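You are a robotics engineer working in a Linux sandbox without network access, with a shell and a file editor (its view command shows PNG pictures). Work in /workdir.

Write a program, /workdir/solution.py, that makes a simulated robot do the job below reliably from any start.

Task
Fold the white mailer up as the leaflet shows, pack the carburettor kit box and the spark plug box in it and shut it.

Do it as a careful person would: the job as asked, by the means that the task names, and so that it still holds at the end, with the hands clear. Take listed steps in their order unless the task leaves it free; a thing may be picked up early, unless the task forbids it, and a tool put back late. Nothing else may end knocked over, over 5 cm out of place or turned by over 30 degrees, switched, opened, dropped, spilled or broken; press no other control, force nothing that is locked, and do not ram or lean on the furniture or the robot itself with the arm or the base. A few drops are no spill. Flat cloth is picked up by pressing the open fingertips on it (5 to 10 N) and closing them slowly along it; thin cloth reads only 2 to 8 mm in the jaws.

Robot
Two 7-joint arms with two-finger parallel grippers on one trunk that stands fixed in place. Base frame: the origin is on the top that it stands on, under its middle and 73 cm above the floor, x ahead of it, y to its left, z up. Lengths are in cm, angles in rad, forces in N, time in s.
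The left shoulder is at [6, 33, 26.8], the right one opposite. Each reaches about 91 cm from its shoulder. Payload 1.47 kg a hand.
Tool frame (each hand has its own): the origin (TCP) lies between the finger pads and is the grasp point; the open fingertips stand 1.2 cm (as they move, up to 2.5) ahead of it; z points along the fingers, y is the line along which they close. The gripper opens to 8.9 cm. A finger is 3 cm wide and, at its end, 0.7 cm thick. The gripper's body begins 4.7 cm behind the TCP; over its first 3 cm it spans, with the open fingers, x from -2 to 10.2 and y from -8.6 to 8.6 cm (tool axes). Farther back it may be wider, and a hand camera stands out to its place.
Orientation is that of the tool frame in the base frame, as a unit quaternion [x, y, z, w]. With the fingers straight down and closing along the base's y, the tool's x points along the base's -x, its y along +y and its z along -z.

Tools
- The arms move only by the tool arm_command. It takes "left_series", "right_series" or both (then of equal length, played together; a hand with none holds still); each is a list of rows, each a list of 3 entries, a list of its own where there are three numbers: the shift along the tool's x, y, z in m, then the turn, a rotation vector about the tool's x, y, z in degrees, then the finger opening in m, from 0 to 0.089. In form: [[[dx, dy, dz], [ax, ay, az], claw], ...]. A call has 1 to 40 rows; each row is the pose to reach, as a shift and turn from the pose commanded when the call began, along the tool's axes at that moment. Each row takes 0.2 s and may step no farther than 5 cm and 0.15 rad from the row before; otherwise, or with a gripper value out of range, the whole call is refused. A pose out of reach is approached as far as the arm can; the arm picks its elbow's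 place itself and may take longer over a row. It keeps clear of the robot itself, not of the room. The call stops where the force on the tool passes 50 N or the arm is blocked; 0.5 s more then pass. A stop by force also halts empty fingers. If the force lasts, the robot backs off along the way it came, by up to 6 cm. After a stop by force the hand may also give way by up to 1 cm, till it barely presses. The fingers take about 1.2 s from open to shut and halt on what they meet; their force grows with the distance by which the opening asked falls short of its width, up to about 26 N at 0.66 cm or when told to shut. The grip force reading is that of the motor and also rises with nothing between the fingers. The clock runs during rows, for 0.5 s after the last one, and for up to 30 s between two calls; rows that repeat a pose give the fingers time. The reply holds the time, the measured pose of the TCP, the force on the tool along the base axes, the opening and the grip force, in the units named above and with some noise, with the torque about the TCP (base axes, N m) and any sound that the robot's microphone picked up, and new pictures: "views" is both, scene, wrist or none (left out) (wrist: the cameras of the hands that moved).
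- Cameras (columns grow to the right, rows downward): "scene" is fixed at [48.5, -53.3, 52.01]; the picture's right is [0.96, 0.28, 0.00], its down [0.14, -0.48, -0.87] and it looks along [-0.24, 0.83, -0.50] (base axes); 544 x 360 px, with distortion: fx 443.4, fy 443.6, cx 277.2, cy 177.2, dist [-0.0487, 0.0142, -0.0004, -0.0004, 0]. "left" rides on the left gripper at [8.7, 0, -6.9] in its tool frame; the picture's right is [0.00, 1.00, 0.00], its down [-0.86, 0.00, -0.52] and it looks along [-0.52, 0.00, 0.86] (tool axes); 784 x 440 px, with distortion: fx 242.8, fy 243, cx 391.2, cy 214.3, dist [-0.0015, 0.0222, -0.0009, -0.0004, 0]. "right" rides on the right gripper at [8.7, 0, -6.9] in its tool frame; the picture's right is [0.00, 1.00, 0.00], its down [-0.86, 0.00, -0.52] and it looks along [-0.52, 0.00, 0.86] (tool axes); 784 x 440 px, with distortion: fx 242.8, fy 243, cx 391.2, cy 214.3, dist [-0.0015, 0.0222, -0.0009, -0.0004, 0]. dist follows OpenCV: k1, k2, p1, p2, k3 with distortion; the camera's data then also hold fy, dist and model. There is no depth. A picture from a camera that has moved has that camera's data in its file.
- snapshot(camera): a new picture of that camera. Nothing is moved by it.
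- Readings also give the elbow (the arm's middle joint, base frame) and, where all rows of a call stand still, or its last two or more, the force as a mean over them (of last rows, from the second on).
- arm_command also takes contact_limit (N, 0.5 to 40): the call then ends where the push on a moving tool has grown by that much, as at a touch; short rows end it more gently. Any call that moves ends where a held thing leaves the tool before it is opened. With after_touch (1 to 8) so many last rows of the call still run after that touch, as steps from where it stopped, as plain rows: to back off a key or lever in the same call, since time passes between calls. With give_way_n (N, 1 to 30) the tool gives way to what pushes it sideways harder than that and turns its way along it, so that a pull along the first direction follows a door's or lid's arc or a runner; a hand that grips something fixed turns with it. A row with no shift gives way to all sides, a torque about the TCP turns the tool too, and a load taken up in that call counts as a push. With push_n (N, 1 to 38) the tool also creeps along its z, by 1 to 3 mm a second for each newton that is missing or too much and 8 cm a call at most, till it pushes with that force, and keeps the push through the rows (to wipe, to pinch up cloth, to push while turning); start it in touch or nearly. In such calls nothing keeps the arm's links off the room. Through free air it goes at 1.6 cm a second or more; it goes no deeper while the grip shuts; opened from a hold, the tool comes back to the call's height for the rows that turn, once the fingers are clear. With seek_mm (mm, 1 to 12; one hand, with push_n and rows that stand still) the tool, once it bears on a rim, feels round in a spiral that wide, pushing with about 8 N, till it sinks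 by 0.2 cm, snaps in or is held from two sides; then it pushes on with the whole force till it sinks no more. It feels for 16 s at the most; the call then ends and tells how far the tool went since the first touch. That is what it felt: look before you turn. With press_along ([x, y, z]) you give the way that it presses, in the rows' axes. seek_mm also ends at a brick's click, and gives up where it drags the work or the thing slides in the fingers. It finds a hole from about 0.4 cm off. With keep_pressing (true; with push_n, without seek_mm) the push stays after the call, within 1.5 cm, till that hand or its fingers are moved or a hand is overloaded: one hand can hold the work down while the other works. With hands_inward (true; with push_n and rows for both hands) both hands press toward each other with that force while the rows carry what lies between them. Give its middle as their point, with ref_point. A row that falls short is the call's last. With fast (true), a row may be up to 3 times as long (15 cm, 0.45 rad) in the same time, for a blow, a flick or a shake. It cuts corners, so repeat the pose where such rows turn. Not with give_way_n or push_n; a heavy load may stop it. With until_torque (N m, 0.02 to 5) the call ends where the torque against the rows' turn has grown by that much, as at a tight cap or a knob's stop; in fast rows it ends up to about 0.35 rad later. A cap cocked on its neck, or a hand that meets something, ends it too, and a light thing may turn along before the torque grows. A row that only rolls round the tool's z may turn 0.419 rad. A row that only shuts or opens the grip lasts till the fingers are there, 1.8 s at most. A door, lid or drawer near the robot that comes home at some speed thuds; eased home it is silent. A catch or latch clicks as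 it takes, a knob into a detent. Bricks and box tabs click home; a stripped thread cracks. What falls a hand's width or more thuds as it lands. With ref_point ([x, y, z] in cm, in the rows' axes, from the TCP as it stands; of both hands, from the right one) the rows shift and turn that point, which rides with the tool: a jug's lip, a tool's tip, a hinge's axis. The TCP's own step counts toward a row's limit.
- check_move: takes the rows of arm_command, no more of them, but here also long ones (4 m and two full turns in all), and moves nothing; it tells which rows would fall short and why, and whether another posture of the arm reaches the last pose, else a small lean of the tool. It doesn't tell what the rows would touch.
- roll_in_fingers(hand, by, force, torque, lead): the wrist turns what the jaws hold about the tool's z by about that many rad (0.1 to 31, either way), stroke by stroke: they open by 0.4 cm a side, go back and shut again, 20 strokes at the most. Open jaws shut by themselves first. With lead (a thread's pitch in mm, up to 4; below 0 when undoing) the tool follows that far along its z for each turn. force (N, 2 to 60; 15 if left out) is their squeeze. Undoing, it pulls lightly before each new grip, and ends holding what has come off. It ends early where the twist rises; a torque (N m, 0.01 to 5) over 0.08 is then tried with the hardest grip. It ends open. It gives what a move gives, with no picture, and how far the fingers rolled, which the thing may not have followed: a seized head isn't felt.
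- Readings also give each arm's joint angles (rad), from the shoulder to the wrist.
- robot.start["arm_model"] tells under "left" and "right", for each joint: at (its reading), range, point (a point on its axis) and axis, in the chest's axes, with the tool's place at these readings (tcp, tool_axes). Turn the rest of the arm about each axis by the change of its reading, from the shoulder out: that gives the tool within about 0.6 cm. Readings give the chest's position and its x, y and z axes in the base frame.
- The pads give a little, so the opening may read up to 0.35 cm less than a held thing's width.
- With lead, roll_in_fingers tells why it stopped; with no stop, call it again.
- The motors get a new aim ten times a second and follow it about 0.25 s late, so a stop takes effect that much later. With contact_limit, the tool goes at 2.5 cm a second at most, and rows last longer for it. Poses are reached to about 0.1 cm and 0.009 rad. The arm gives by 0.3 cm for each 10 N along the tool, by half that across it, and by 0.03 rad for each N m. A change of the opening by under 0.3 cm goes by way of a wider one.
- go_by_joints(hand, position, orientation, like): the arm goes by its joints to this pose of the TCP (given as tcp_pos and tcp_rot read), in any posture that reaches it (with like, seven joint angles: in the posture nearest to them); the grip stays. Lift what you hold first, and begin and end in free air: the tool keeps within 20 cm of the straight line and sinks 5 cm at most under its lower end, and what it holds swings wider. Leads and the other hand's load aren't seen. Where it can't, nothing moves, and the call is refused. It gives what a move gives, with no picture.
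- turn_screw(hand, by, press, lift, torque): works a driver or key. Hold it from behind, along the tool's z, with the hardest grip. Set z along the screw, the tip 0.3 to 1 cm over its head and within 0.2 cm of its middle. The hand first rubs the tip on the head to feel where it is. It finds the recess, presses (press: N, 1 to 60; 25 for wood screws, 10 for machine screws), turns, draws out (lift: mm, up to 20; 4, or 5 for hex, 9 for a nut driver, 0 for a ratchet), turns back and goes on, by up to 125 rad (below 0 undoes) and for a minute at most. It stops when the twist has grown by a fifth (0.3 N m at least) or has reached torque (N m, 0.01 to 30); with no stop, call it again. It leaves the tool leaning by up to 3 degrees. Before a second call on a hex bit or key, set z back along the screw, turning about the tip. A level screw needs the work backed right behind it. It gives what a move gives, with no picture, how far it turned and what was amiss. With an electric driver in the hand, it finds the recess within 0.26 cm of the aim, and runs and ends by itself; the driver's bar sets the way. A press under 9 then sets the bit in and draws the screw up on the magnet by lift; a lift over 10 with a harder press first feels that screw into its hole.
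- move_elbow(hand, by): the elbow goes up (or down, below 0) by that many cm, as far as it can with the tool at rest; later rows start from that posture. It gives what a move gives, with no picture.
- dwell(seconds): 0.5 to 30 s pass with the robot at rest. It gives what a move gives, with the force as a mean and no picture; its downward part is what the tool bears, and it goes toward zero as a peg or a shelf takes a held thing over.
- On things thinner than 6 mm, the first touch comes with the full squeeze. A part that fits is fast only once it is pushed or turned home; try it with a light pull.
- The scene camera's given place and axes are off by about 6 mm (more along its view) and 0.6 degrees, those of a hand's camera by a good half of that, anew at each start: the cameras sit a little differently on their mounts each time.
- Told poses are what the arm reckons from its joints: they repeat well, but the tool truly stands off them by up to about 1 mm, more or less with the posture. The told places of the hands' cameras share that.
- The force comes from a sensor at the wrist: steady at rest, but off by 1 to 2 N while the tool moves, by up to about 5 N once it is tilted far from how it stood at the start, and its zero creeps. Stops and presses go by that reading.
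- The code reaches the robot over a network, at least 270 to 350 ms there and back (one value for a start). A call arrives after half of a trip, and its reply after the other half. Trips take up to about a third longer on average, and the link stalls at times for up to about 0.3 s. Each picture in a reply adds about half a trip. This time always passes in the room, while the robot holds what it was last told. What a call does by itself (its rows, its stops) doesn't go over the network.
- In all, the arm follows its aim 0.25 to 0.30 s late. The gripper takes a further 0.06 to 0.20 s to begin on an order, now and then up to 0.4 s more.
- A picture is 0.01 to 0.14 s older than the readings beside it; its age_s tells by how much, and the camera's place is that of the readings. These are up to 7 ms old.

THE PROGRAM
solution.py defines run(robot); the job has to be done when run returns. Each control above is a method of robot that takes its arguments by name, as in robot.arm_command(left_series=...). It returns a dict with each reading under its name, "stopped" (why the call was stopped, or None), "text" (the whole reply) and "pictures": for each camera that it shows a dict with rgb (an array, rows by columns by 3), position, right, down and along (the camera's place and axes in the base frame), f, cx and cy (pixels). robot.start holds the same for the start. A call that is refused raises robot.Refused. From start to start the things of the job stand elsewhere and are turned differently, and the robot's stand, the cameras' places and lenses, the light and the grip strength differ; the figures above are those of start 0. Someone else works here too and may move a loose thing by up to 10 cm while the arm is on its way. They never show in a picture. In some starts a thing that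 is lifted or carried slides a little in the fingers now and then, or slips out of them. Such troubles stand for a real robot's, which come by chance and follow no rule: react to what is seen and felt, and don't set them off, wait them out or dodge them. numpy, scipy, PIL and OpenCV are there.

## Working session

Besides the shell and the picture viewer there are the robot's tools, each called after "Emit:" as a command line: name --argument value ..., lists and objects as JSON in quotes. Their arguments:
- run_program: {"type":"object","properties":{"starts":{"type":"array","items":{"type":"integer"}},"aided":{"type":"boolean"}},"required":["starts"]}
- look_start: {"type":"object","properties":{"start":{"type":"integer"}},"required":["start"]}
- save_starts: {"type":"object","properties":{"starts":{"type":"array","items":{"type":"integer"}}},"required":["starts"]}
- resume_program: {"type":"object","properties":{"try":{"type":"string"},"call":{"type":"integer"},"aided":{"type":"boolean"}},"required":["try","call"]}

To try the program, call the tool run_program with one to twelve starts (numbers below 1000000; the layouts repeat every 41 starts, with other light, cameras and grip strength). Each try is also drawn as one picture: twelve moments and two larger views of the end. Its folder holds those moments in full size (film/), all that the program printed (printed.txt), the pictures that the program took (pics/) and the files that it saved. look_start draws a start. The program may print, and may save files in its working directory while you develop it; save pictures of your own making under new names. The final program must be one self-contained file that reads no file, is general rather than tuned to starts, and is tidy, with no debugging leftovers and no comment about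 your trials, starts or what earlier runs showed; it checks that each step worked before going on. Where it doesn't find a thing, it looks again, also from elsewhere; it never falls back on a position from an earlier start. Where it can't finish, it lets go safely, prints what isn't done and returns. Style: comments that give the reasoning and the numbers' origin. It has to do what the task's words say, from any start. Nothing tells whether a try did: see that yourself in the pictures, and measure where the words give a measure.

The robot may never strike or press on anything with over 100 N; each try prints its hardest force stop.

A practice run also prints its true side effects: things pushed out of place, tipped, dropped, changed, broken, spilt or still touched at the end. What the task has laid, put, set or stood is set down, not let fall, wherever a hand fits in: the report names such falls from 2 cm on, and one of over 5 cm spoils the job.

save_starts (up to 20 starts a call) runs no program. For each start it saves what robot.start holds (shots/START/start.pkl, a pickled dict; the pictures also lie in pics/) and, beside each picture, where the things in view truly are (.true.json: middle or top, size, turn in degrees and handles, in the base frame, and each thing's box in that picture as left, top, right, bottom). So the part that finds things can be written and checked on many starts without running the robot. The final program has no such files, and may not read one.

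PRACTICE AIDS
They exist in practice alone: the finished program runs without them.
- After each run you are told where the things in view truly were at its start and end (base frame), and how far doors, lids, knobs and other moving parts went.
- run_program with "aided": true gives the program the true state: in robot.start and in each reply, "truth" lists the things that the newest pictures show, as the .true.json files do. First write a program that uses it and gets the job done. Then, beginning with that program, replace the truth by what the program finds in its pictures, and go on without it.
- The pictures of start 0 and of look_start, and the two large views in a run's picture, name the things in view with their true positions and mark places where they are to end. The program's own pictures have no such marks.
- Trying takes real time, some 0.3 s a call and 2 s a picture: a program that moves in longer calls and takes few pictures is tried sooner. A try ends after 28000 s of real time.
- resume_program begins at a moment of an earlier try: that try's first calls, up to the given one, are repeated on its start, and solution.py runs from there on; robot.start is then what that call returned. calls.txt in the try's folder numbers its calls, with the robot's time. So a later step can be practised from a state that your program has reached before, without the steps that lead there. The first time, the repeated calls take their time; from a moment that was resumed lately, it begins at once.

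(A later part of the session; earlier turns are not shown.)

Emit:
run_program --starts '[31]' --aided true

```text
start 31: the program ran to its end; ended at 173 s after 52 calls; force stops 0; side effects: none; picture: runs/033_start31/film.png
truly, at the start (base frame, cm): white mailer middle [23.3, 5.2, 0.2], turned 119.0 degrees; carburettor kit box middle [17.3, 37.9, 0.9], turned -52.0 degrees; white mailer inside top [23.0, 5.0, 0.3], turned 119.0 degrees; spark plug box middle [25.9, -34.3, 1.1], turned -84.0 degrees; white mailer left front ear middle [35.9, -0.7, 0.2], turned to -0.0 degrees (shut 90.0, open 0.0); white mailer left inner wall middle [32.8, -11.7, 0.2], turned to -0.0 degrees (shut 90.0, open 0.0); white mailer left wall top middle [31.1, -8.8, 0.2], turned to -0.0 degrees (shut 90.0, open 0.0); blue t-shirt middle [-3.3, 65.3, 4.8], its own corners (two of the hem, then the upper outer ends) [[-12.7, 64.4, 0.8], [-2.2, 67.2, 0.6], [-11.3, 52.4, 1.6], [-10.2, 71.2, 0.5]], the middle of its top edge [7.7, 62.0, 0.9], 12% lying open; white mailer left outer wall middle [29.4, -5.7, 0.2], turned to -0.0 degrees (shut 90.0, open 0.0); washing basket middle [-2.5, 63.0, 4.3], turned 90.0 degrees; white mailer front wall middle [30.5, 9.2, 0.2], turned to 0.0 degrees (shut 90.0, open 0.0); white mailer left back ear middle [21.7, -8.6, 0.2], turned to 0.0 degrees (shut 90.0, open 0.0); white mailer back wall middle [16.1, 1.1, 0.2], turned to -0.0 degrees (shut 90.0, open 0.0); white mailer left lid wing middle [14.1, -12.0, 0.2], turned to 0.0 degrees (shut 90.0, open 0.0); white mailer right front ear middle [24.9, 19.0, 0.2], turned to -0.0 degrees (shut 90.0, open 0.0)
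truly, at the end (base frame, cm): white mailer middle [22.7, 5.1, 0.2], turned 119.0 degrees; carburettor kit box middle [17.3, 37.9, 0.9], turned -52.0 degrees; white mailer inside top [22.4, 4.9, 0.3], turned 119.0 degrees; spark plug box middle [25.9, -34.3, 1.1], turned -84.0 degrees; white mailer left front ear middle [35.3, -0.8, 0.2], turned to 0.0 degrees (shut 90.0, open 0.0); white mailer left wall top middle [30.4, -8.9, 0.2], turned to -0.0 degrees (shut 90.0, open 0.0); white mailer left outer wall middle [28.7, -5.9, 0.2], turned to 0.0 degrees (shut 90.0, open 0.0); white mailer left inner wall middle [32.1, -11.9, 0.2], turned to -0.0 degrees (shut 90.0, open 0.0); white mailer left back ear middle [21.0, -8.7, 0.2], turned to 0.0 degrees (shut 90.0, open 0.0); white mailer front wall middle [29.9, 9.1, 0.2], turned to -0.0 degrees (shut 90.0, open 0.0); white mailer back wall middle [15.4, 1.1, 0.2], turned to 0.0 degrees (shut 90.0, open 0.0); white mailer left lid wing middle [13.4, -12.1, 0.2], turned to 0.1 degrees (shut 90.0, open 0.0); white mailer lid middle [8.3, -2.9, 0.2], turned to -0.0 degrees (shut 90.0, open 0.0); white mailer right front ear middle [24.4, 18.9, 0.2], turned to 0.0 degrees (shut 90.0, open 0.0); white mailer right outer wall middle [16.7, 16.0, 0.2], turned to 0.0 degrees (shut 90.0, open 0.0); white mailer right wall top middle [15.0, 19.1, 0.2], turned to -0.0 degrees (shut 90.0, open 0.0)
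truly, parts that move: white mailer left front ear turns from 90 (shut) to 0 (open) degrees: -0 at the start, -0 to -0 on the way, 0 at the end; white mailer left inner wall turns from 90 (shut) to 0 (open) degrees: -0 at the start, -0 to -0 on the way, -0 at the end; white mailer left wall top turns from 90 (shut) to 0 (open) degrees: -0 at the start, -0 to -0 on the way, -0 at the end; white mailer left outer wall turns from 90 (shut) to 0 (open) degrees: -0 at the start, -0 to -0 on the way, 0 at the end; white mailer front wall turns from 90 (shut) to 0 (open) degrees: 0 at the start, -0.1 to 0.9 on the way, -0 at the end; white mailer left back ear turns from 90 (shut) to 0 (open) degrees: 0 at the start, 0 to 0 on the way, 0 at the end; white mailer back wall turns from 90 (shut) to 0 (open) degrees: -0 at the start, -0 to -0 on the way, 0 at the end; white mailer left lid wing turns from 90 (shut) to 0 (open) degrees: 0 at the start, 0 to 0.1 on the way, 0.1 at the end
2] 119.0 tilt 0
36 4.37 left t 36.1 tip [ 7.22 -5.02  3.96] F [-0.6 -1.4  0.3] w 3.99 
 |  | [22.9, 5.0, 0.2] 119.0 tilt 0
grip left t 39.5 tip [ 7.06 -5.    2.39] F [-0.4 -0.9  0.1] w 0.0 
 |  | [22.9, 5.0, 0.2] 119.0 tilt 0
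dragged left t 47.1 tip [ 7.41 -5.14  2.08] F [-0.1 -1.1  0.5] w 0.0 
 |  | [22.9, 5.0, 0.2] 119.0 tilt 0
== fold_back 47.1
press right t 55.4 tip [-9.51 -4.01  0.47] F [-2.3 -6.9 20.2] w 0.0 
locate |  | [22.9, 5.0, 0.2] 119.0 tilt 0
grip left t 65.7 tip [7.07 5.23 2.4 ] F [-0.7 -1.1  0.6] w 0.0 
 |  | [23.0, 5.1, 0.2] 119.0 tilt 0
SHORT left [8.3 4.6 0.1]
swung left t 69.7 tip [-1.18  5.32 12.78] F [-0.6 -0.3  0.3] w 0.0 
 |  | [23.0, 5.1, 0.2] 119.0 tilt 0
 right t 69.7 tip [-6.5  -8.91  0.45] F [-4.7 -4.5 20.3] w 0.0 
 |  | [23.0, 5.1, 0.2] 119.0 tilt 0
SHORT left [ 4.1  2.3 -0.7]
SHORT left [-24.    6.   10.5]
over left t 93.7 tip [3.19 5.29 2.25] F [-0.5  0.1 -0.4] w 0.0 
 |  | [22.7, 5.1, 0.2] 119.0 tilt 0
work left t 113.2 tip [5.39 5.24 3.31] F [-0.5 -0.2 -0.1] w 0.0 
 |  | [22.7, 5.1, 0.2] 119.0 tilt 0
== first_side 113.2
back ear right t 118.9 tip [-5.16 -7.22  4.82] F [-1.1  2.2 -0.3] w 0.0 
 |  | [22.7, 5.1, 0.2] 119.0 tilt 0
front ear right t 130.4 tip [ 1.84 -7.58  2.85] F [-1.1  2.1 -0.2] w 0.0 
 |  | [22.7, 5.1, 0.2] 119.0 tilt 0
tilted left t 141.2 tip [6.13 5.55 4.33] F [-0.8 -0.5  0.1] w 0.0 
 |  | [22.7, 5.1, 0.2] 119.0 tilt 0
half right t 145.4 tip [  1.46 -18.72   6.81] F [-1.   2.5 -0.1] w 0.0 
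 |  | [22.7, 5.1, 0.2] 119.0 tilt 0
up right t 147.7 tip [ 1.49 -9.92 11.67] F [-1.4  2.  -0.1] w 0.0 
 |  | [22.7, 5.1, 0.2] 119.0 tilt 0
tipped right t 151.8 tip [ 1.48 -8.77  7.19] F [-0.9  2.2 -0.3] w 4.9 
 |  | [22.7, 5.1, 0.2] 119.0 tilt 0
== first_latch 151.8
released left t 153.8 tip [ 5.93  8.81 11.6 ] F [-0.6 -0.1  0.2] w 2.47 
 |  | [22.7, 5.1, 0.2] 119.0 tilt 0
SHORT left [0.8 0.1 1.5]
behind left t 157.7 tip [-22.53  -3.18  14.71] F [0.  0.3 0.2] w 0.0 
 |  | [22.7, 5.1, 0.2] 119.0 tilt 0
upright left t 160.9 tip [-4.74 -3.06 20.32] F [-0.3  0.3 -0.5] w 0.0 
 |  | [22.7, 5.1, 0.2] 119.0 tilt 0
rolled right t 164.3 tip [ 1.48 -7.75  3.83] F [-0.1  1.   0.4] w 3.53 
 |  | [22.7, 5.1, 0.2] 119.0 tilt 0
shut right t 167.4 tip [ 1.46 -8.14  1.18] F [-0.2  1.   0.3] w 0.0 
 |  | [22.7, 5.1, 0.2] 119.0 tilt 0
opened right t 169.7 tip [ 1.48 -8.16  1.11] F [0.1 1.  0.2] w 3.99 
 |  | [22.7, 5.1, 0.2] 119.0 tilt 0
left left t 173.1 tip [-2.05 19.99 26.06] F [-0.2  0.6 -0.2] w 0.0 
 |  | [22.7, 5.1, 0.2] 119.0 tilt 0
```

```bash
cd /workdir && cat dev/base.py && cat dev/mk.sh
```

```text
import numpy as np, cv2, pickle, json, time
from scipy.spatial.transform import Rotation as Rot

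def unit(v):
    v=np.asarray(v,float); return v/np.linalg.norm(v)
def frame(z,x):
    z=unit(z); x=np.asarray(x,float); x=unit(x-z*(x@z)); return np.column_stack([x,np.cross(z,x),z])
def rot(axis,deg): return Rot.from_rotvec(unit(axis)*np.radians(deg)).as_matrix()
DOWN=frame([0,0,-1],[-1,0,0])
class Bot:
    def __init__(s,robot):
        s.robot=robot; s.last=robot.start; s.cmd={}; s.claw={}
        for h in('left','right'):
            s.sync(h); s.claw[h]=min(8.9,s.last[h+'_opening'])
    def pose(s,h): return np.array(s.last[h+'_tcp_pos'],float),Rot.from_quat(s.last[h+'_tcp_rot']).as_matrix()
    def sync(s,h): s.cmd[h]=s.pose(h)
    def rows(s,h,poses):
        p0,R0=s.cmd[h]
        return [[(R0.T@(p-p0)/100).tolist(),Rot.from_matrix(R0.T@R).as_rotvec(degrees=True).tolist(),float(np.clip(c/100,0,0.089))] for p,R,c in poses]
    def interp(s,h,ways,step=4.0,astep=0.13):
        p0,R0=s.cmd[h]; c0=s.claw[h]; out=[]
        for w in ways:
            p=p0 if w[0] is None else np.asarray(w[0],float); R=R0 if len(w)<2 or w[1] is None else w[1]; c=c0 if len(w)<3 or w[2] is None else w[2]
            rv=Rot.from_matrix(R0.T@R).as_rotvec()
            n=max(1,int(np.ceil(np.linalg.norm(p-p0)/step)),int(np.ceil(np.linalg.norm(rv)/astep)))
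            for i in range(1,n+1): out.append((p0+(p-p0)*i/n,R0@Rot.from_rotvec(rv*i/n).as_matrix(),c))
            p0,R0,c0=p,R,c
        return out
    def play(s,paths,**kw):
        n=max(len(v) for v in paths.values())
        paths={h:v+[v[-1]]*(n-len(v)) for h,v in paths.items()}
        views=kw.pop('views',None)
        for i in range(0,n,40):
            if i==0: s.todo=paths
            a={h+'_series':s.rows(h,v[i:i+40]) for h,v in paths.items()}
            if views and i+40>=n: a['views']=views
            r=s.robot.arm_command(**a,**kw); s.last=r
            for h,v in paths.items():
                e=v[i:i+40][-1]; s.cmd[h]=(e[0],e[1]); s.claw[h]=e[2]
                if r['stopped'] or 'push_n' in kw or 'give_way_n' in kw: s.sync(h)
                elif np.linalg.norm(s.pose(h)[0]-e[0])>1.2: print('SHORT',h,np.round(s.pose(h)[0]-e[0],1)); s.sync(h)
            if r['stopped'] and 'held thing left' in r['stopped']:
                import re
                k=i+int(re.search(r'row (\d+)',r['stopped']).group(1)); print('RESUME',k)
                return s.play({h:s.interp(h,v[min(k-1,n-1):]) for h,v in paths.items()},views=views,**kw)
            if r['stopped']:
                if 'as much as was asked' not in r['stopped']: print('STOP',r['stopped'][:90])
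                break
        return r
    def go(s,h,*ways,step=4.0,astep=0.13,**kw):
        return s.play({h:s.interp(h,ways,step,astep)},**kw)
    def snap(s,cam):
        r=s.robot.snapshot(camera=cam); return r['pictures'][cam]
    def rep(s,h,tag=''):
        r=s.last; p,R=s.pose(h); pc,Rc=s.cmd[h]
        print(tag,h,'t',r['t'],'p',p,'err',np.round(p-pc,2),'aerr',round(np.degrees(Rot.from_matrix(Rc.T@R).magnitude()),1),'F',r[h+'_contact_force'],'open',r[h+'_opening'],'q',r[h+'_joint angles'])
    def joints(s,h,p,R,elbow=0.0,claw=None):
        q=ik(s.robot.start['arm_model'][h],h,np.asarray(p,float),R)
        s.last=s.robot.go_by_joints(hand=h,position=[float(x) for x in p],orientation=Rot.from_matrix(R).as_quat().tolist(),like=[float(x) for x in q])
        s.cmd[h]=(np.asarray(p,float),R)
        if s.last['stopped']: print('STOP',s.last['stopped']); s.sync(h)
def fk(m,q):
    R=np.eye(3); t=np.array([0,0,26.8]); pts=[]; ax=[]
    for a,p,d in zip(m['axis'],m['point'],np.asarray(q)-m['at']):
        a=unit(a); p=np.array(p); pts.append(R@p+t); ax.append(R@a)
        Q=Rot.from_rotvec(a*d).as_matrix(); t=R@(p-Q@p)+t; R=R@Q
    return R@np.array(m['tcp'])+t,R@np.array(m['tool_axes']).T,np.array(pts),np.array(ax)
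def ik(m,h,p,R,q0=None):
    sg=1 if h=='right' else -1
    az=np.arctan2(p[1]+33*sg,p[0]-6)
    a1=az*m['axis'][0][2]
    q=np.array([a1,-0.2,0,2.0,0,1.3,0]) if q0 is None else np.array(q0,float)
    if q0 is None:
        best=max(np.linspace(-3,3,25),key=lambda a:np.trace(fk(m,[*q[:6],a])[1].T@R)); q[6]=best
    for i in range(80):
        pp,RR,pts,ax=fk(m,q)
        e=np.r_[(p-pp)/30,Rot.from_matrix(R@RR.T).as_rotvec()]
        J=np.vstack([np.cross(ax,pp-pts).T/30,ax.T]); Ji=J.T@np.linalg.inv(J@J.T+1e-3*np.eye(6))
        g=np.zeros(7); g[2]=-0.3*q[2]; g[4]=-0.1*q[4]
        d=Ji@e+(np.eye(7)-Ji@J)@g; q=q+d*min(1,0.3/max(1e-9,np.abs(d).max()))
    q[6]=(q[6]+np.pi)%(2*np.pi)-np.pi
    return q
def tip(w):
    return 1.2+np.sqrt(5.5**2-(3.5465-(8.9-w)/2)**2)-4.204
Z=np.array([0,0,1.0])
def truth(r):
    return {t['name'].replace('white mailer','').strip() or 'base':t for t in r.get('truth',[])}
def angles(r,tag=''):
    T=truth(r)
    sh=lambda n:''.join(w[0] for w in n.split()) if n!='lid' else 'lid'
    print(tag,'|',' '.join(f"{sh(n)}={t['now']:.0f}" for n,t in T.items() if 'now' in t and abs(t['now'])>0.4),'|',*( [T['base']['centre'],T['base']['yaw'],'tilt',T['base']['tilt']] if 'base' in T else []))
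class Frame:
    def __init__(s,o,yaw):
        a=np.radians(yaw); s.o=np.array([o[0],o[1],0.]); s.R=np.array([[np.sin(a),np.cos(a),0],[-np.cos(a),np.sin(a),0],[0,0,1]])
    def at(s,tipm,Rm,w=0,claw=None):
        """pose whose fingertip middle is at tipm (mailer frame)"""
        R=s.R@Rm; return (s.o+s.R@np.asarray(tipm,float)-R[:,2]*tip(w),R,w if claw is None else claw)
    def inv(s,b,h):
        p,R=b.pose(h); return s.R.T@(p+R[:,2]*tip(b.last[h+'_opening'])-s.o)
def hand(cam_deg,lean_deg=0,lean_dir=0):
    """fingers down, camera toward cam_deg, wrist leaning toward lean_dir by lean_deg"""
    c=np.radians(cam_deg); d=np.radians(lean_dir)
    return rot([-np.sin(d),np.cos(d),0],lean_deg)@frame([0,0,-1],[np.cos(c),np.sin(c),0])
def show(b,M,h,tag=''):
    r=b.last; print(tag,h,'t',r['t'],'tip',np.round(M.inv(b,h),2),'F',np.round(M.R.T@np.array(r[h+'_contact_force']),1),'w',r[h+'_opening'],('SOUND '+str(r['sound'])) if r.get('sound') else '')
def dirv(a): return np.array([np.cos(np.radians(a)),0,np.sin(np.radians(a))])
def steps(a,b,d): return np.linspace(a,b,int(np.ceil(abs(b-a)/d))+1)[1:]
def boxframe(r):
    t=truth(r)['base']; return Frame(t['centre'],t['yaw'])
#!/bin/bash
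# usage: mk.sh stage...
cd /workdir; cat dev/base.py dev/m.py > solution.py
cat >> solution.py <<F
def run(robot):
    b=Bot(robot)
    for h in('left','right'):
        if b.claw[h]<1.3 and b.last[h+'_finger_force']>12: b.claw[h]=0
    for f in [$(IFS=,; echo "$*")]: print('==',f.__name__,b.last['t']); f(b)
F
python -c "import ast;ast.parse(open('/workdir/solution.py').read())"
```

```bash
cd /workdir && cat dev/m.py && ls runs | tail -5 && head -60 runs/033*/printed.txt
```

```text
HANDS={1:'left',-1:'right'}
HOME={s:(np.array([30.,36*s,24]),hand(0)) for s in(1,-1)}
STILL=(None,)
def see(b,tag='',cam='scene'):
    r=b.robot.snapshot(camera=cam); angles(r,tag); return r
def locate(b):
    for cam in('scene','left','right'):
        r=see(b,'locate',cam)
        if 'base' in truth(r): return boxframe(r)
def log(b,M,h,tag):
    show(b,M,h,tag); angles(b.last) if b.last.get('truth') and b.last.get('pictures') else 0
    x=[l[:90] for l in b.last['text'].split('\n') if not l.startswith(('left','right','chest','t:','truth','picture'))]
    if x: print('   ',x[:2])
def dwell(b,t): b.last=b.robot.dwell(seconds=t)
def force(b,M,h): return M.R.T@np.array(b.last[h+'_contact_force'])
def support(Rm,n): return 1.5*abs(n@Rm[:,0])+0.65*abs(n@Rm[:,1])
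def back(pose,d,claw=None): return (pose[0]-d*pose[1][:,2],pose[1],pose[2] if claw is None else claw)
def raised(pose,d): return (pose[0]+d*Z,pose[1],pose[2])
def front_grip(M,th,phi,v=5.3,side=25,w=.3,claw=0,r=2.9):
    return M.at(np.array([-5.15,v,.15])+10.3*dirv(th)+r*dirv(phi),rot([0,1,0],90-phi)@hand(270,side,90),w,claw)
def outer_pad(M,c,lean,side=0,w=4.):
    return M.at(np.asarray(c)-dirv(-lean)*w/2,rot([0,1,0],lean)@hand(270,side,90),w)
def between(M,N):
    ya=lambda F:np.degrees(np.arctan2(F.R[1,1],F.R[0,1]))
    a=ya(M); d=(ya(N)-a+180)%360-180; n=int(max(abs(d)/5,np.linalg.norm(N.o-M.o)/2))+1
    return [Frame(M.o+(N.o-M.o)*f,a+d*f) for f in np.linspace(0,1,n+1)[1:]]
def press(b,M,u,v,H):
    b.go('right',M.at([u,v,3],H),M.at([u,v,1.2],H),STILL)
    b.go('right',M.at([u,v,-.05],H),STILL,STILL,step=.3); log(b,M,'right','press')
SPREAD=Frame([31,-2],90)
def lift_front(b):
    A='left'; B='right'; v=-5
    for s,h in HANDS.items(): b.joints(h,*HOME[s])
    b.play({A:b.interp(A,[(None,None,4.)]),B:b.interp(B,[(None,None,0)])})
    M=locate(b); H=hand(90,3,180)
    b.go(B,M.at([-1.5,v,14],H)); press(b,M,-1.5,v,H)
    hinge=np.array([5.15,v,.12])
    b.go(A,outer_pad(M,[14,v,14],10),outer_pad(M,[12.4,v,3],10),outer_pad(M,[12.4,v,.7],10),STILL)
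    rad=5.8
    b.go(A,outer_pad(M,[12.4,v,.16],10),STILL,outer_pad(M,hinge+rad*dirv(.4),10),STILL,STILL,step=.3); log(b,M,A,'push')
    t0=.4
    for t,lean in ((.4,10),(5,10),(12,10),(20,14),(28,25),(36,42)):
        N=force(b,M,A)@dirv(t0); r0=rad; rad=min(6.2,rad+np.clip((N-(12 if t<25 else 6))*.05,-.25,.25))
        b.go(A,*[outer_pad(M,hinge+(r0+(rad-r0)*min(1,2*f))*dirv(t0+(t-t0)*f),lean) for f in (.25,.5,.75,1)],step=.7,views='wrist' if t in(12,28,36) else None); log(b,M,A,f'{t} {rad:.2f}'); t0=t
    b.go(A,outer_pad(M,hinge+4.6*dirv(32),42),front_grip(M,0,50,v,0,3,3),front_grip(M,0,50,v,0),STILL,step=1,views='wrist'); log(b,M,A,'grip')
    b.go(B,M.at([-1.5,v,12],H),(*HOME[-1],0))
    b.go(A,*[front_grip(F,0,50,v,0) for F in between(M,SPREAD)],front_grip(SPREAD,0,40,v,0),views='wrist'); log(b,SPREAD,A,'dragged')
def fold_back(b):
    A='left'; B='right'; M=SPREAD; H=hand(90,35,180)
    b.go(B,M.at([-9,-6,14],hand(60,15,180)),M.at([-9.5,-4,6],H)); press(b,M,-9.5,-4,H)
    b.go(A,front_grip(M,0,40,-5,0,4,4),STILL,outer_pad(M,[12.8,-5,1.6],45),outer_pad(M,[13.5,-5,3],45))
    M=locate(b)
    b.go(A,outer_pad(M,[13.5,5.3,3],45,25),outer_pad(M,[12.6,5.3,1.2],45,25))
    b.go(A,outer_pad(M,[9.8,5.3,1.2],45,25),front_grip(M,0,50,w=3,claw=3),front_grip(M,0,50),STILL,step=1,views='wrist'); log(b,M,A,'grip')
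    b.go(A,*[front_grip(M,t,np.interp(t,[0,30,70,110],[50,50,70,105])) for t in steps(0,110,6)],views='wrist'); log(b,M,A,'swung'); log(b,M,B,'')
    dwell(b,10)
    b.go(A,*[front_grip(M,t,min(t,105)) for t in steps(110,90,6)])
    b.go(B,M.at([-13,-6,6],H),M.at([-12,-16,16],hand(60,15,180)),M.at([-2,-27,18],hand(0,10,0)))
    N=Frame([35.3,-2],90)
    b.go(A,*[front_grip(F,90,90) for F in between(M,N)],*[front_grip(N,t,max(t,55)) for t in steps(90,0,7)])
    M=Frame([34,-2],90)
    b.go(A,front_grip(M,0,55),*[front_grip(M,0,p) for p in steps(55,138,7)],views='wrist'); log(b,M,A,'over')
    dwell(b,15)
    b.go(A,*[front_grip(M,0,p) for p in steps(138,88,7)],*[front_grip(F,0,88) for F in between(M,WORK[-1])],views='wrist'); log(b,WORK[-1],A,'work')
WORK={-1:Frame([30,2],110),1:Frame([30,-2],70)}
U=1.5
def pt(s,u,v,z): return np.array([u,s*v,z])
def ear_path(M,s,f,wall,along,top=138,d=3.3):
    H=hand(0,45,90*s); up=dirv(wall)*[f,1,1]; n=dirv(wall+90)*[f,1,1]; V=pt(s,0,1,0); o=pt(s,5.15*f,8.95,.15)+along*up
    out=[]
    for e in np.radians(np.r_[-12,steps(-12,top,14)]):
        E=np.cos(e)*V+np.sin(e)*n; N=np.sin(e)*V-np.cos(e)*n
        out.append(M.at(o+d*E+N*(0.15+support(H,N)),H))
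    return out
def ears(b,s,front,rear):
    M=WORK[s]; h=HANDS[s]; H=hand(0,45,90*s)
    P=ear_path(M,s,-1,rear,3.6 if rear<70 else 2.6)
    b.go(h,M.at(pt(s,-6,19,12),H),M.at(pt(s,-9,17,4),H),*P,views='wrist'); log(b,M,h,'back ear'); dwell(b,5)
    Q=ear_path(M,s,1,front,2.6)
    b.go(h,*P[-2:-7:-1],M.at(pt(s,0,17,5),H),M.at(pt(s,9,17,4),H),*Q,views='wrist'); log(b,M,h,'front ear'); dwell(b,5)
    b.go(h,*Q[-2:-7:-1],M.at(pt(s,U,17,5),H),M.at(pt(s,U,26,7),H),M.at(pt(s,U,25,1.1),H))
def rolled(M,pose,s,deg,v0):
    Q=M.R@rot([s,0,0],deg)@M.R.T; c=M.o+M.R@pt(s,0,v0,0)
    return (c+Q@(pose[0]-c),Q@pose[1],pose[2])
def jaws(M,s,pin,pout,claw=None):
    pin=np.array(pin,float); pout=np.array(pout,float); d=pout-pin; m=(pin+pout)/2
    return M.at(pt(s,U,*m),hand(0,np.degrees(np.arctan2(-d[1],d[0])),90*s),np.linalg.norm(d),claw)
def jaw_path(M,s,*keys):
    K=np.array(keys,float); out=[]
    for a,c in zip(K,K[1:]):
        out+=[jaws(M,s,k[:2],k[2:]) for k in np.linspace(a,c,int(np.abs(c-a).max()/.7)+2)[1:]]
    return out
def side_grip(M,s): return jaws(M,s,(8.5,.7),(9.45,.7),0)
def raise_side(b,s,hold,tilted):
    M=WORK[s]; h=HANDS[s]; o=HANDS[-s]; H=hand(0,45,90*s); up=[]
    b.go(o,hold,tilted,views='wrist'); log(b,M,o,'tilted')
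    b.go(h,M.at(pt(s,U,21,1.1),H))
    for be in steps(5,90,9):
        a=np.radians(be); n=pt(s,0,np.sin(a),-np.cos(a))
        up.append(M.at(pt(s,U,9.3+11.5*np.cos(a),.15+11.5*np.sin(a))+n*(.15+support(H,n)),H))
    b.play({h:b.interp(h,up[:1]*3),o:b.interp(o,[hold])})
    b.go(h,*up[1:4],views='wrist'); log(b,M,h,'half')
    b.go(h,*up[4:],views='wrist'); log(b,M,h,'up')
def tip_over(b,s):
    M=WORK[s]; h=HANDS[s]; H=hand(0,45,90*s)
    b.go(h,*[M.at(pt(s,U,*p),H) for p in((9.9,11),(8.5,10),(7,8.95))],*jaw_path(M,s,(7,8.95,7.02,8.93),(7,8.95,10.5,5.45)),STILL,views='wrist'); log(b,M,h,'tipped')
def latch(b,s):
    M=WORK[s]; h=HANDS[s]
    b.go(h,*jaw_path(M,s,(7,8.95,10.5,5.45),(6,6.8,9.6,3.7),(5.8,5,9.55,3.4),(6.2,3.2,9.55,3.2)),views='wrist'); log(b,M,h,'rolled')
    b.go(h,*jaw_path(M,s,(6.2,3.2,9.55,3.2),(6.2,.7,9.55,.7),(8.1,.7,9.5,.7)),side_grip(M,s),STILL,STILL,views='wrist'); log(b,M,h,'shut')
    b.go(h,jaws(M,s,(7,.7),(11,.7)),STILL,STILL,views='wrist'); log(b,M,h,'opened')
def first_side(b):
    s=-1; M=WORK[s]; A='left'
    ears(b,s,88,50)
    hold=front_grip(M,0,76)
    raise_side(b,s,hold,rolled(M,hold,s,6,-16))
    b.go(A,front_grip(M,0,83),front_grip(M,0,90))
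    tip_over(b,s)
def first_latch(b):
    s=-1; M=WORK[s]; A='left'; H=hand(270)
    p=front_grip(M,0,89,w=2.5,claw=2.5)
    b.go(A,p,STILL,back(p,9),views='wrist'); log(b,M,A,'released')
    hook=lambda a:M.at(np.array([-6.2,-3,-1.7])+22*dirv(180-a),H)
    b.go(A,M.at([0,6,24],H),M.at([-23.2,-3,22],H),M.at([-23.2,-3,13.2],H),views='wrist'); log(b,M,A,'behind')
    b.go(A,*[hook(a) for a in steps(42,94,5)],views='both'); log(b,M,A,'upright')
    latch(b,s)
    b.go(A,hook(85),raised(hook(82),5),M.at([-2,20,26],hand(330)),views='wrist'); log(b,M,A,'left')
def second_side(b):
    s=1; M=WORK[s]; B='right'
    b.go(B,side_grip(WORK[-1],-1),STILL,*[side_grip(F,-1) for F in between(WORK[-1],M)],views='wrist'); log(b,M,B,'turned')
    ears(b,s,84,84)
    hold=side_grip(M,-1)
    raise_side(b,s,hold,rolled(M,hold,s,5.5,-9.5))
    tip_over(b,s); latch(b,s)
    b.play({h:b.interp(h,[jaws(M,t,(7.5,.7),(10.5,.7)),STILL,jaws(M,t,(7.5,9),(10.5,9)),(*HOME[t],6)]) for t,h in HANDS.items()},views='scene'); log(b,M,B,'tray')
029_start13
030_start13
031_start13
032_start13
033_start31
== lift_front 0.0
locate |  | [23.3, 5.2, 0.2] 119.0 tilt 0
press right t 18.4 tip [-1.45 -4.99  0.3 ] F [-1.4 -1.6  7.8] w 0.0 
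push left t 24.9 tip [ 9.29 -5.    0.55] F [ 5.1 -0.2 -0.4] w 4.07 
0.4 5.55 left t 26.6 tip [ 9.16 -5.02  0.58] F [7.  0.2 0. ] w 4.1 
5 5.30 left t 28.3 tip [ 8.5  -5.02  0.88] F [ 2.2 -0.3 -0.9] w 3.91 
12 5.05 left t 30.0 tip [ 8.34 -4.97  1.4 ] F [ 5.6 -0.2 -4. ] w 3.88 
 |  | [22.9, 5.0, 0.2] 119.0 tilt 0
20 4.80 left t 31.9 tip [ 7.78 -5.02  2.23] F [ 2.9  0.1 -0.9] w 3.91 
28 4.62 left t 33.8 tip [ 7.4  -5.05  3.19] F [-0.5 -0.7  0.1] w 3.99 
 |  | [22.9, 5.0, 0.2] 119.0 tilt 0
36 4.37 left t 36.1 tip [ 7.22 -5.02  3.96] F [-0.6 -1.4  0.3] w 3.99 
 |  | [22.9, 5.0, 0.2] 119.0 tilt 0
grip left t 39.5 tip [ 7.06 -5.    2.39] F [-0.4 -0.9  0.1] w 0.0 
 |  | [22.9, 5.0, 0.2] 119.0 tilt 0
dragged left t 47.1 tip [ 7.41 -5.14  2.08] F [-0.1 -1.1  0.5] w 0.0 
 |  | [22.9, 5.0, 0.2] 119.0 tilt 0
== fold_back 47.1
press right t 55.4 tip [-9.51 -4.01  0.47] F [-2.3 -6.9 20.2] w 0.0 
locate |  | [22.9, 5.0, 0.2] 119.0 tilt 0
grip left t 65.7 tip [7.07 5.23 2.4 ] F [-0.7 -1.1  0.6] w 0.0 
 |  | [23.0, 5.1, 0.2] 119.0 tilt 0
SHORT left [8.3 4.6 0.1]
swung left t 69.7 tip [-1.18  5.32 12.78] F [-0.6 -0.3  0.3] w 0.0 
 |  | [23.0, 5.1, 0.2] 119.0 tilt 0
 right t 69.7 tip [-6.5  -8.91  0.45] F [-4.7 -4.5 20.3] w 0.0 
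 |  | [23.0, 5.1, 0.2] 119.0 tilt 0
SHORT left [ 4.1  2.3 -0.7]
SHORT left [-24.    6.   10.5]
over left t 93.7 tip [3.19 5.29 2.25] F [-0.5  0.1 -0.4] w 0.0 
 |  | [22.7, 5.1, 0.2] 119.0 tilt 0
work left t 113.2 tip [5.39 5.24 3.31] F [-0.5 -0.2 -0.1] w 0.0 
 |  | [22.7, 5.1, 0.2] 119.0 tilt 0
== first_side 113.2
back ear right t 118.9 tip [-5.16 -7.22  4.82] F [-1.1  2.2 -0.3] w 0.0 
 |  | [22.7, 5.1, 0.2] 119.0 tilt 0
front ear right t 130.4 tip [ 1.84 -7.58  2.85] F [-1.1  2.1 -0.2] w 0.0 
 |  | [22.7, 5.1, 0.2] 119.0 tilt 0
tilted left t 141.2 tip [6.13 5.55 4.33] F [-0.8 -0.5  0.1] w 0.0 
 |  | [22.7, 5.1, 0.2] 119.0 tilt 0
half right t 145.4 tip [  1.46 -18.72   6.81] F [-1.   2.5 -0.1] w 0.0 
 |  | [22.7, 5.1, 0.2] 119.0 tilt 0
up right t 147.7 tip [ 1.49 -9.92 11.67] F [-1.4  2.  -0.1] w 0.0 
 |  | [22.7, 5.1, 0.2] 119.0 tilt 0
tipped right t 151.8 tip [ 1.48 -8.77  7.19] F [-0.9  2.2 -0.3] w 4.9 
 |  | [22.7, 5.1, 0.2] 119.0 tilt 0
== first_latch 151.8
released left t 153.8 tip [ 5.93  8.81 11.6 ] F [-0.6 -0.1  0.2] w 2.47 
 |  | [22.7, 5.1, 0.2] 119.0 tilt 0
SHORT left [0.8 0.1 1.5]
behind left t 157.7 tip [-22.53  -3.18  14.71] F [0.  0.3 0.2] w 0.0 
 |  | [22.7, 5.1, 0.2] 119.0 tilt 0
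upright left t 160.9 tip [-4.74 -3.06 20.32] F [-0.3  0.3 -0.5] w 0.0 
 |  | [22.7, 5.1, 0.2] 119.0 tilt 0
rolled right t 164.3 tip [ 1.48 -7.75  3.83] F [-0.1  1.   0.4] w 3.53 
 |  | [22.7, 5.1, 0.2] 119.0 tilt 0
shut right t 167.4 tip [ 1.46 -8.14  1.18] F [-0.2  1.   0.3] w 0.0 
 |  | [22.7, 5.1, 0.2] 119.0 tilt 0
opened right t 169.7 tip [ 1.48 -8.16  1.11] F [0.1 1.  0.2] w 3.99 
 |  | [22.7, 5.1, 0.2] 119.0 tilt 0
```

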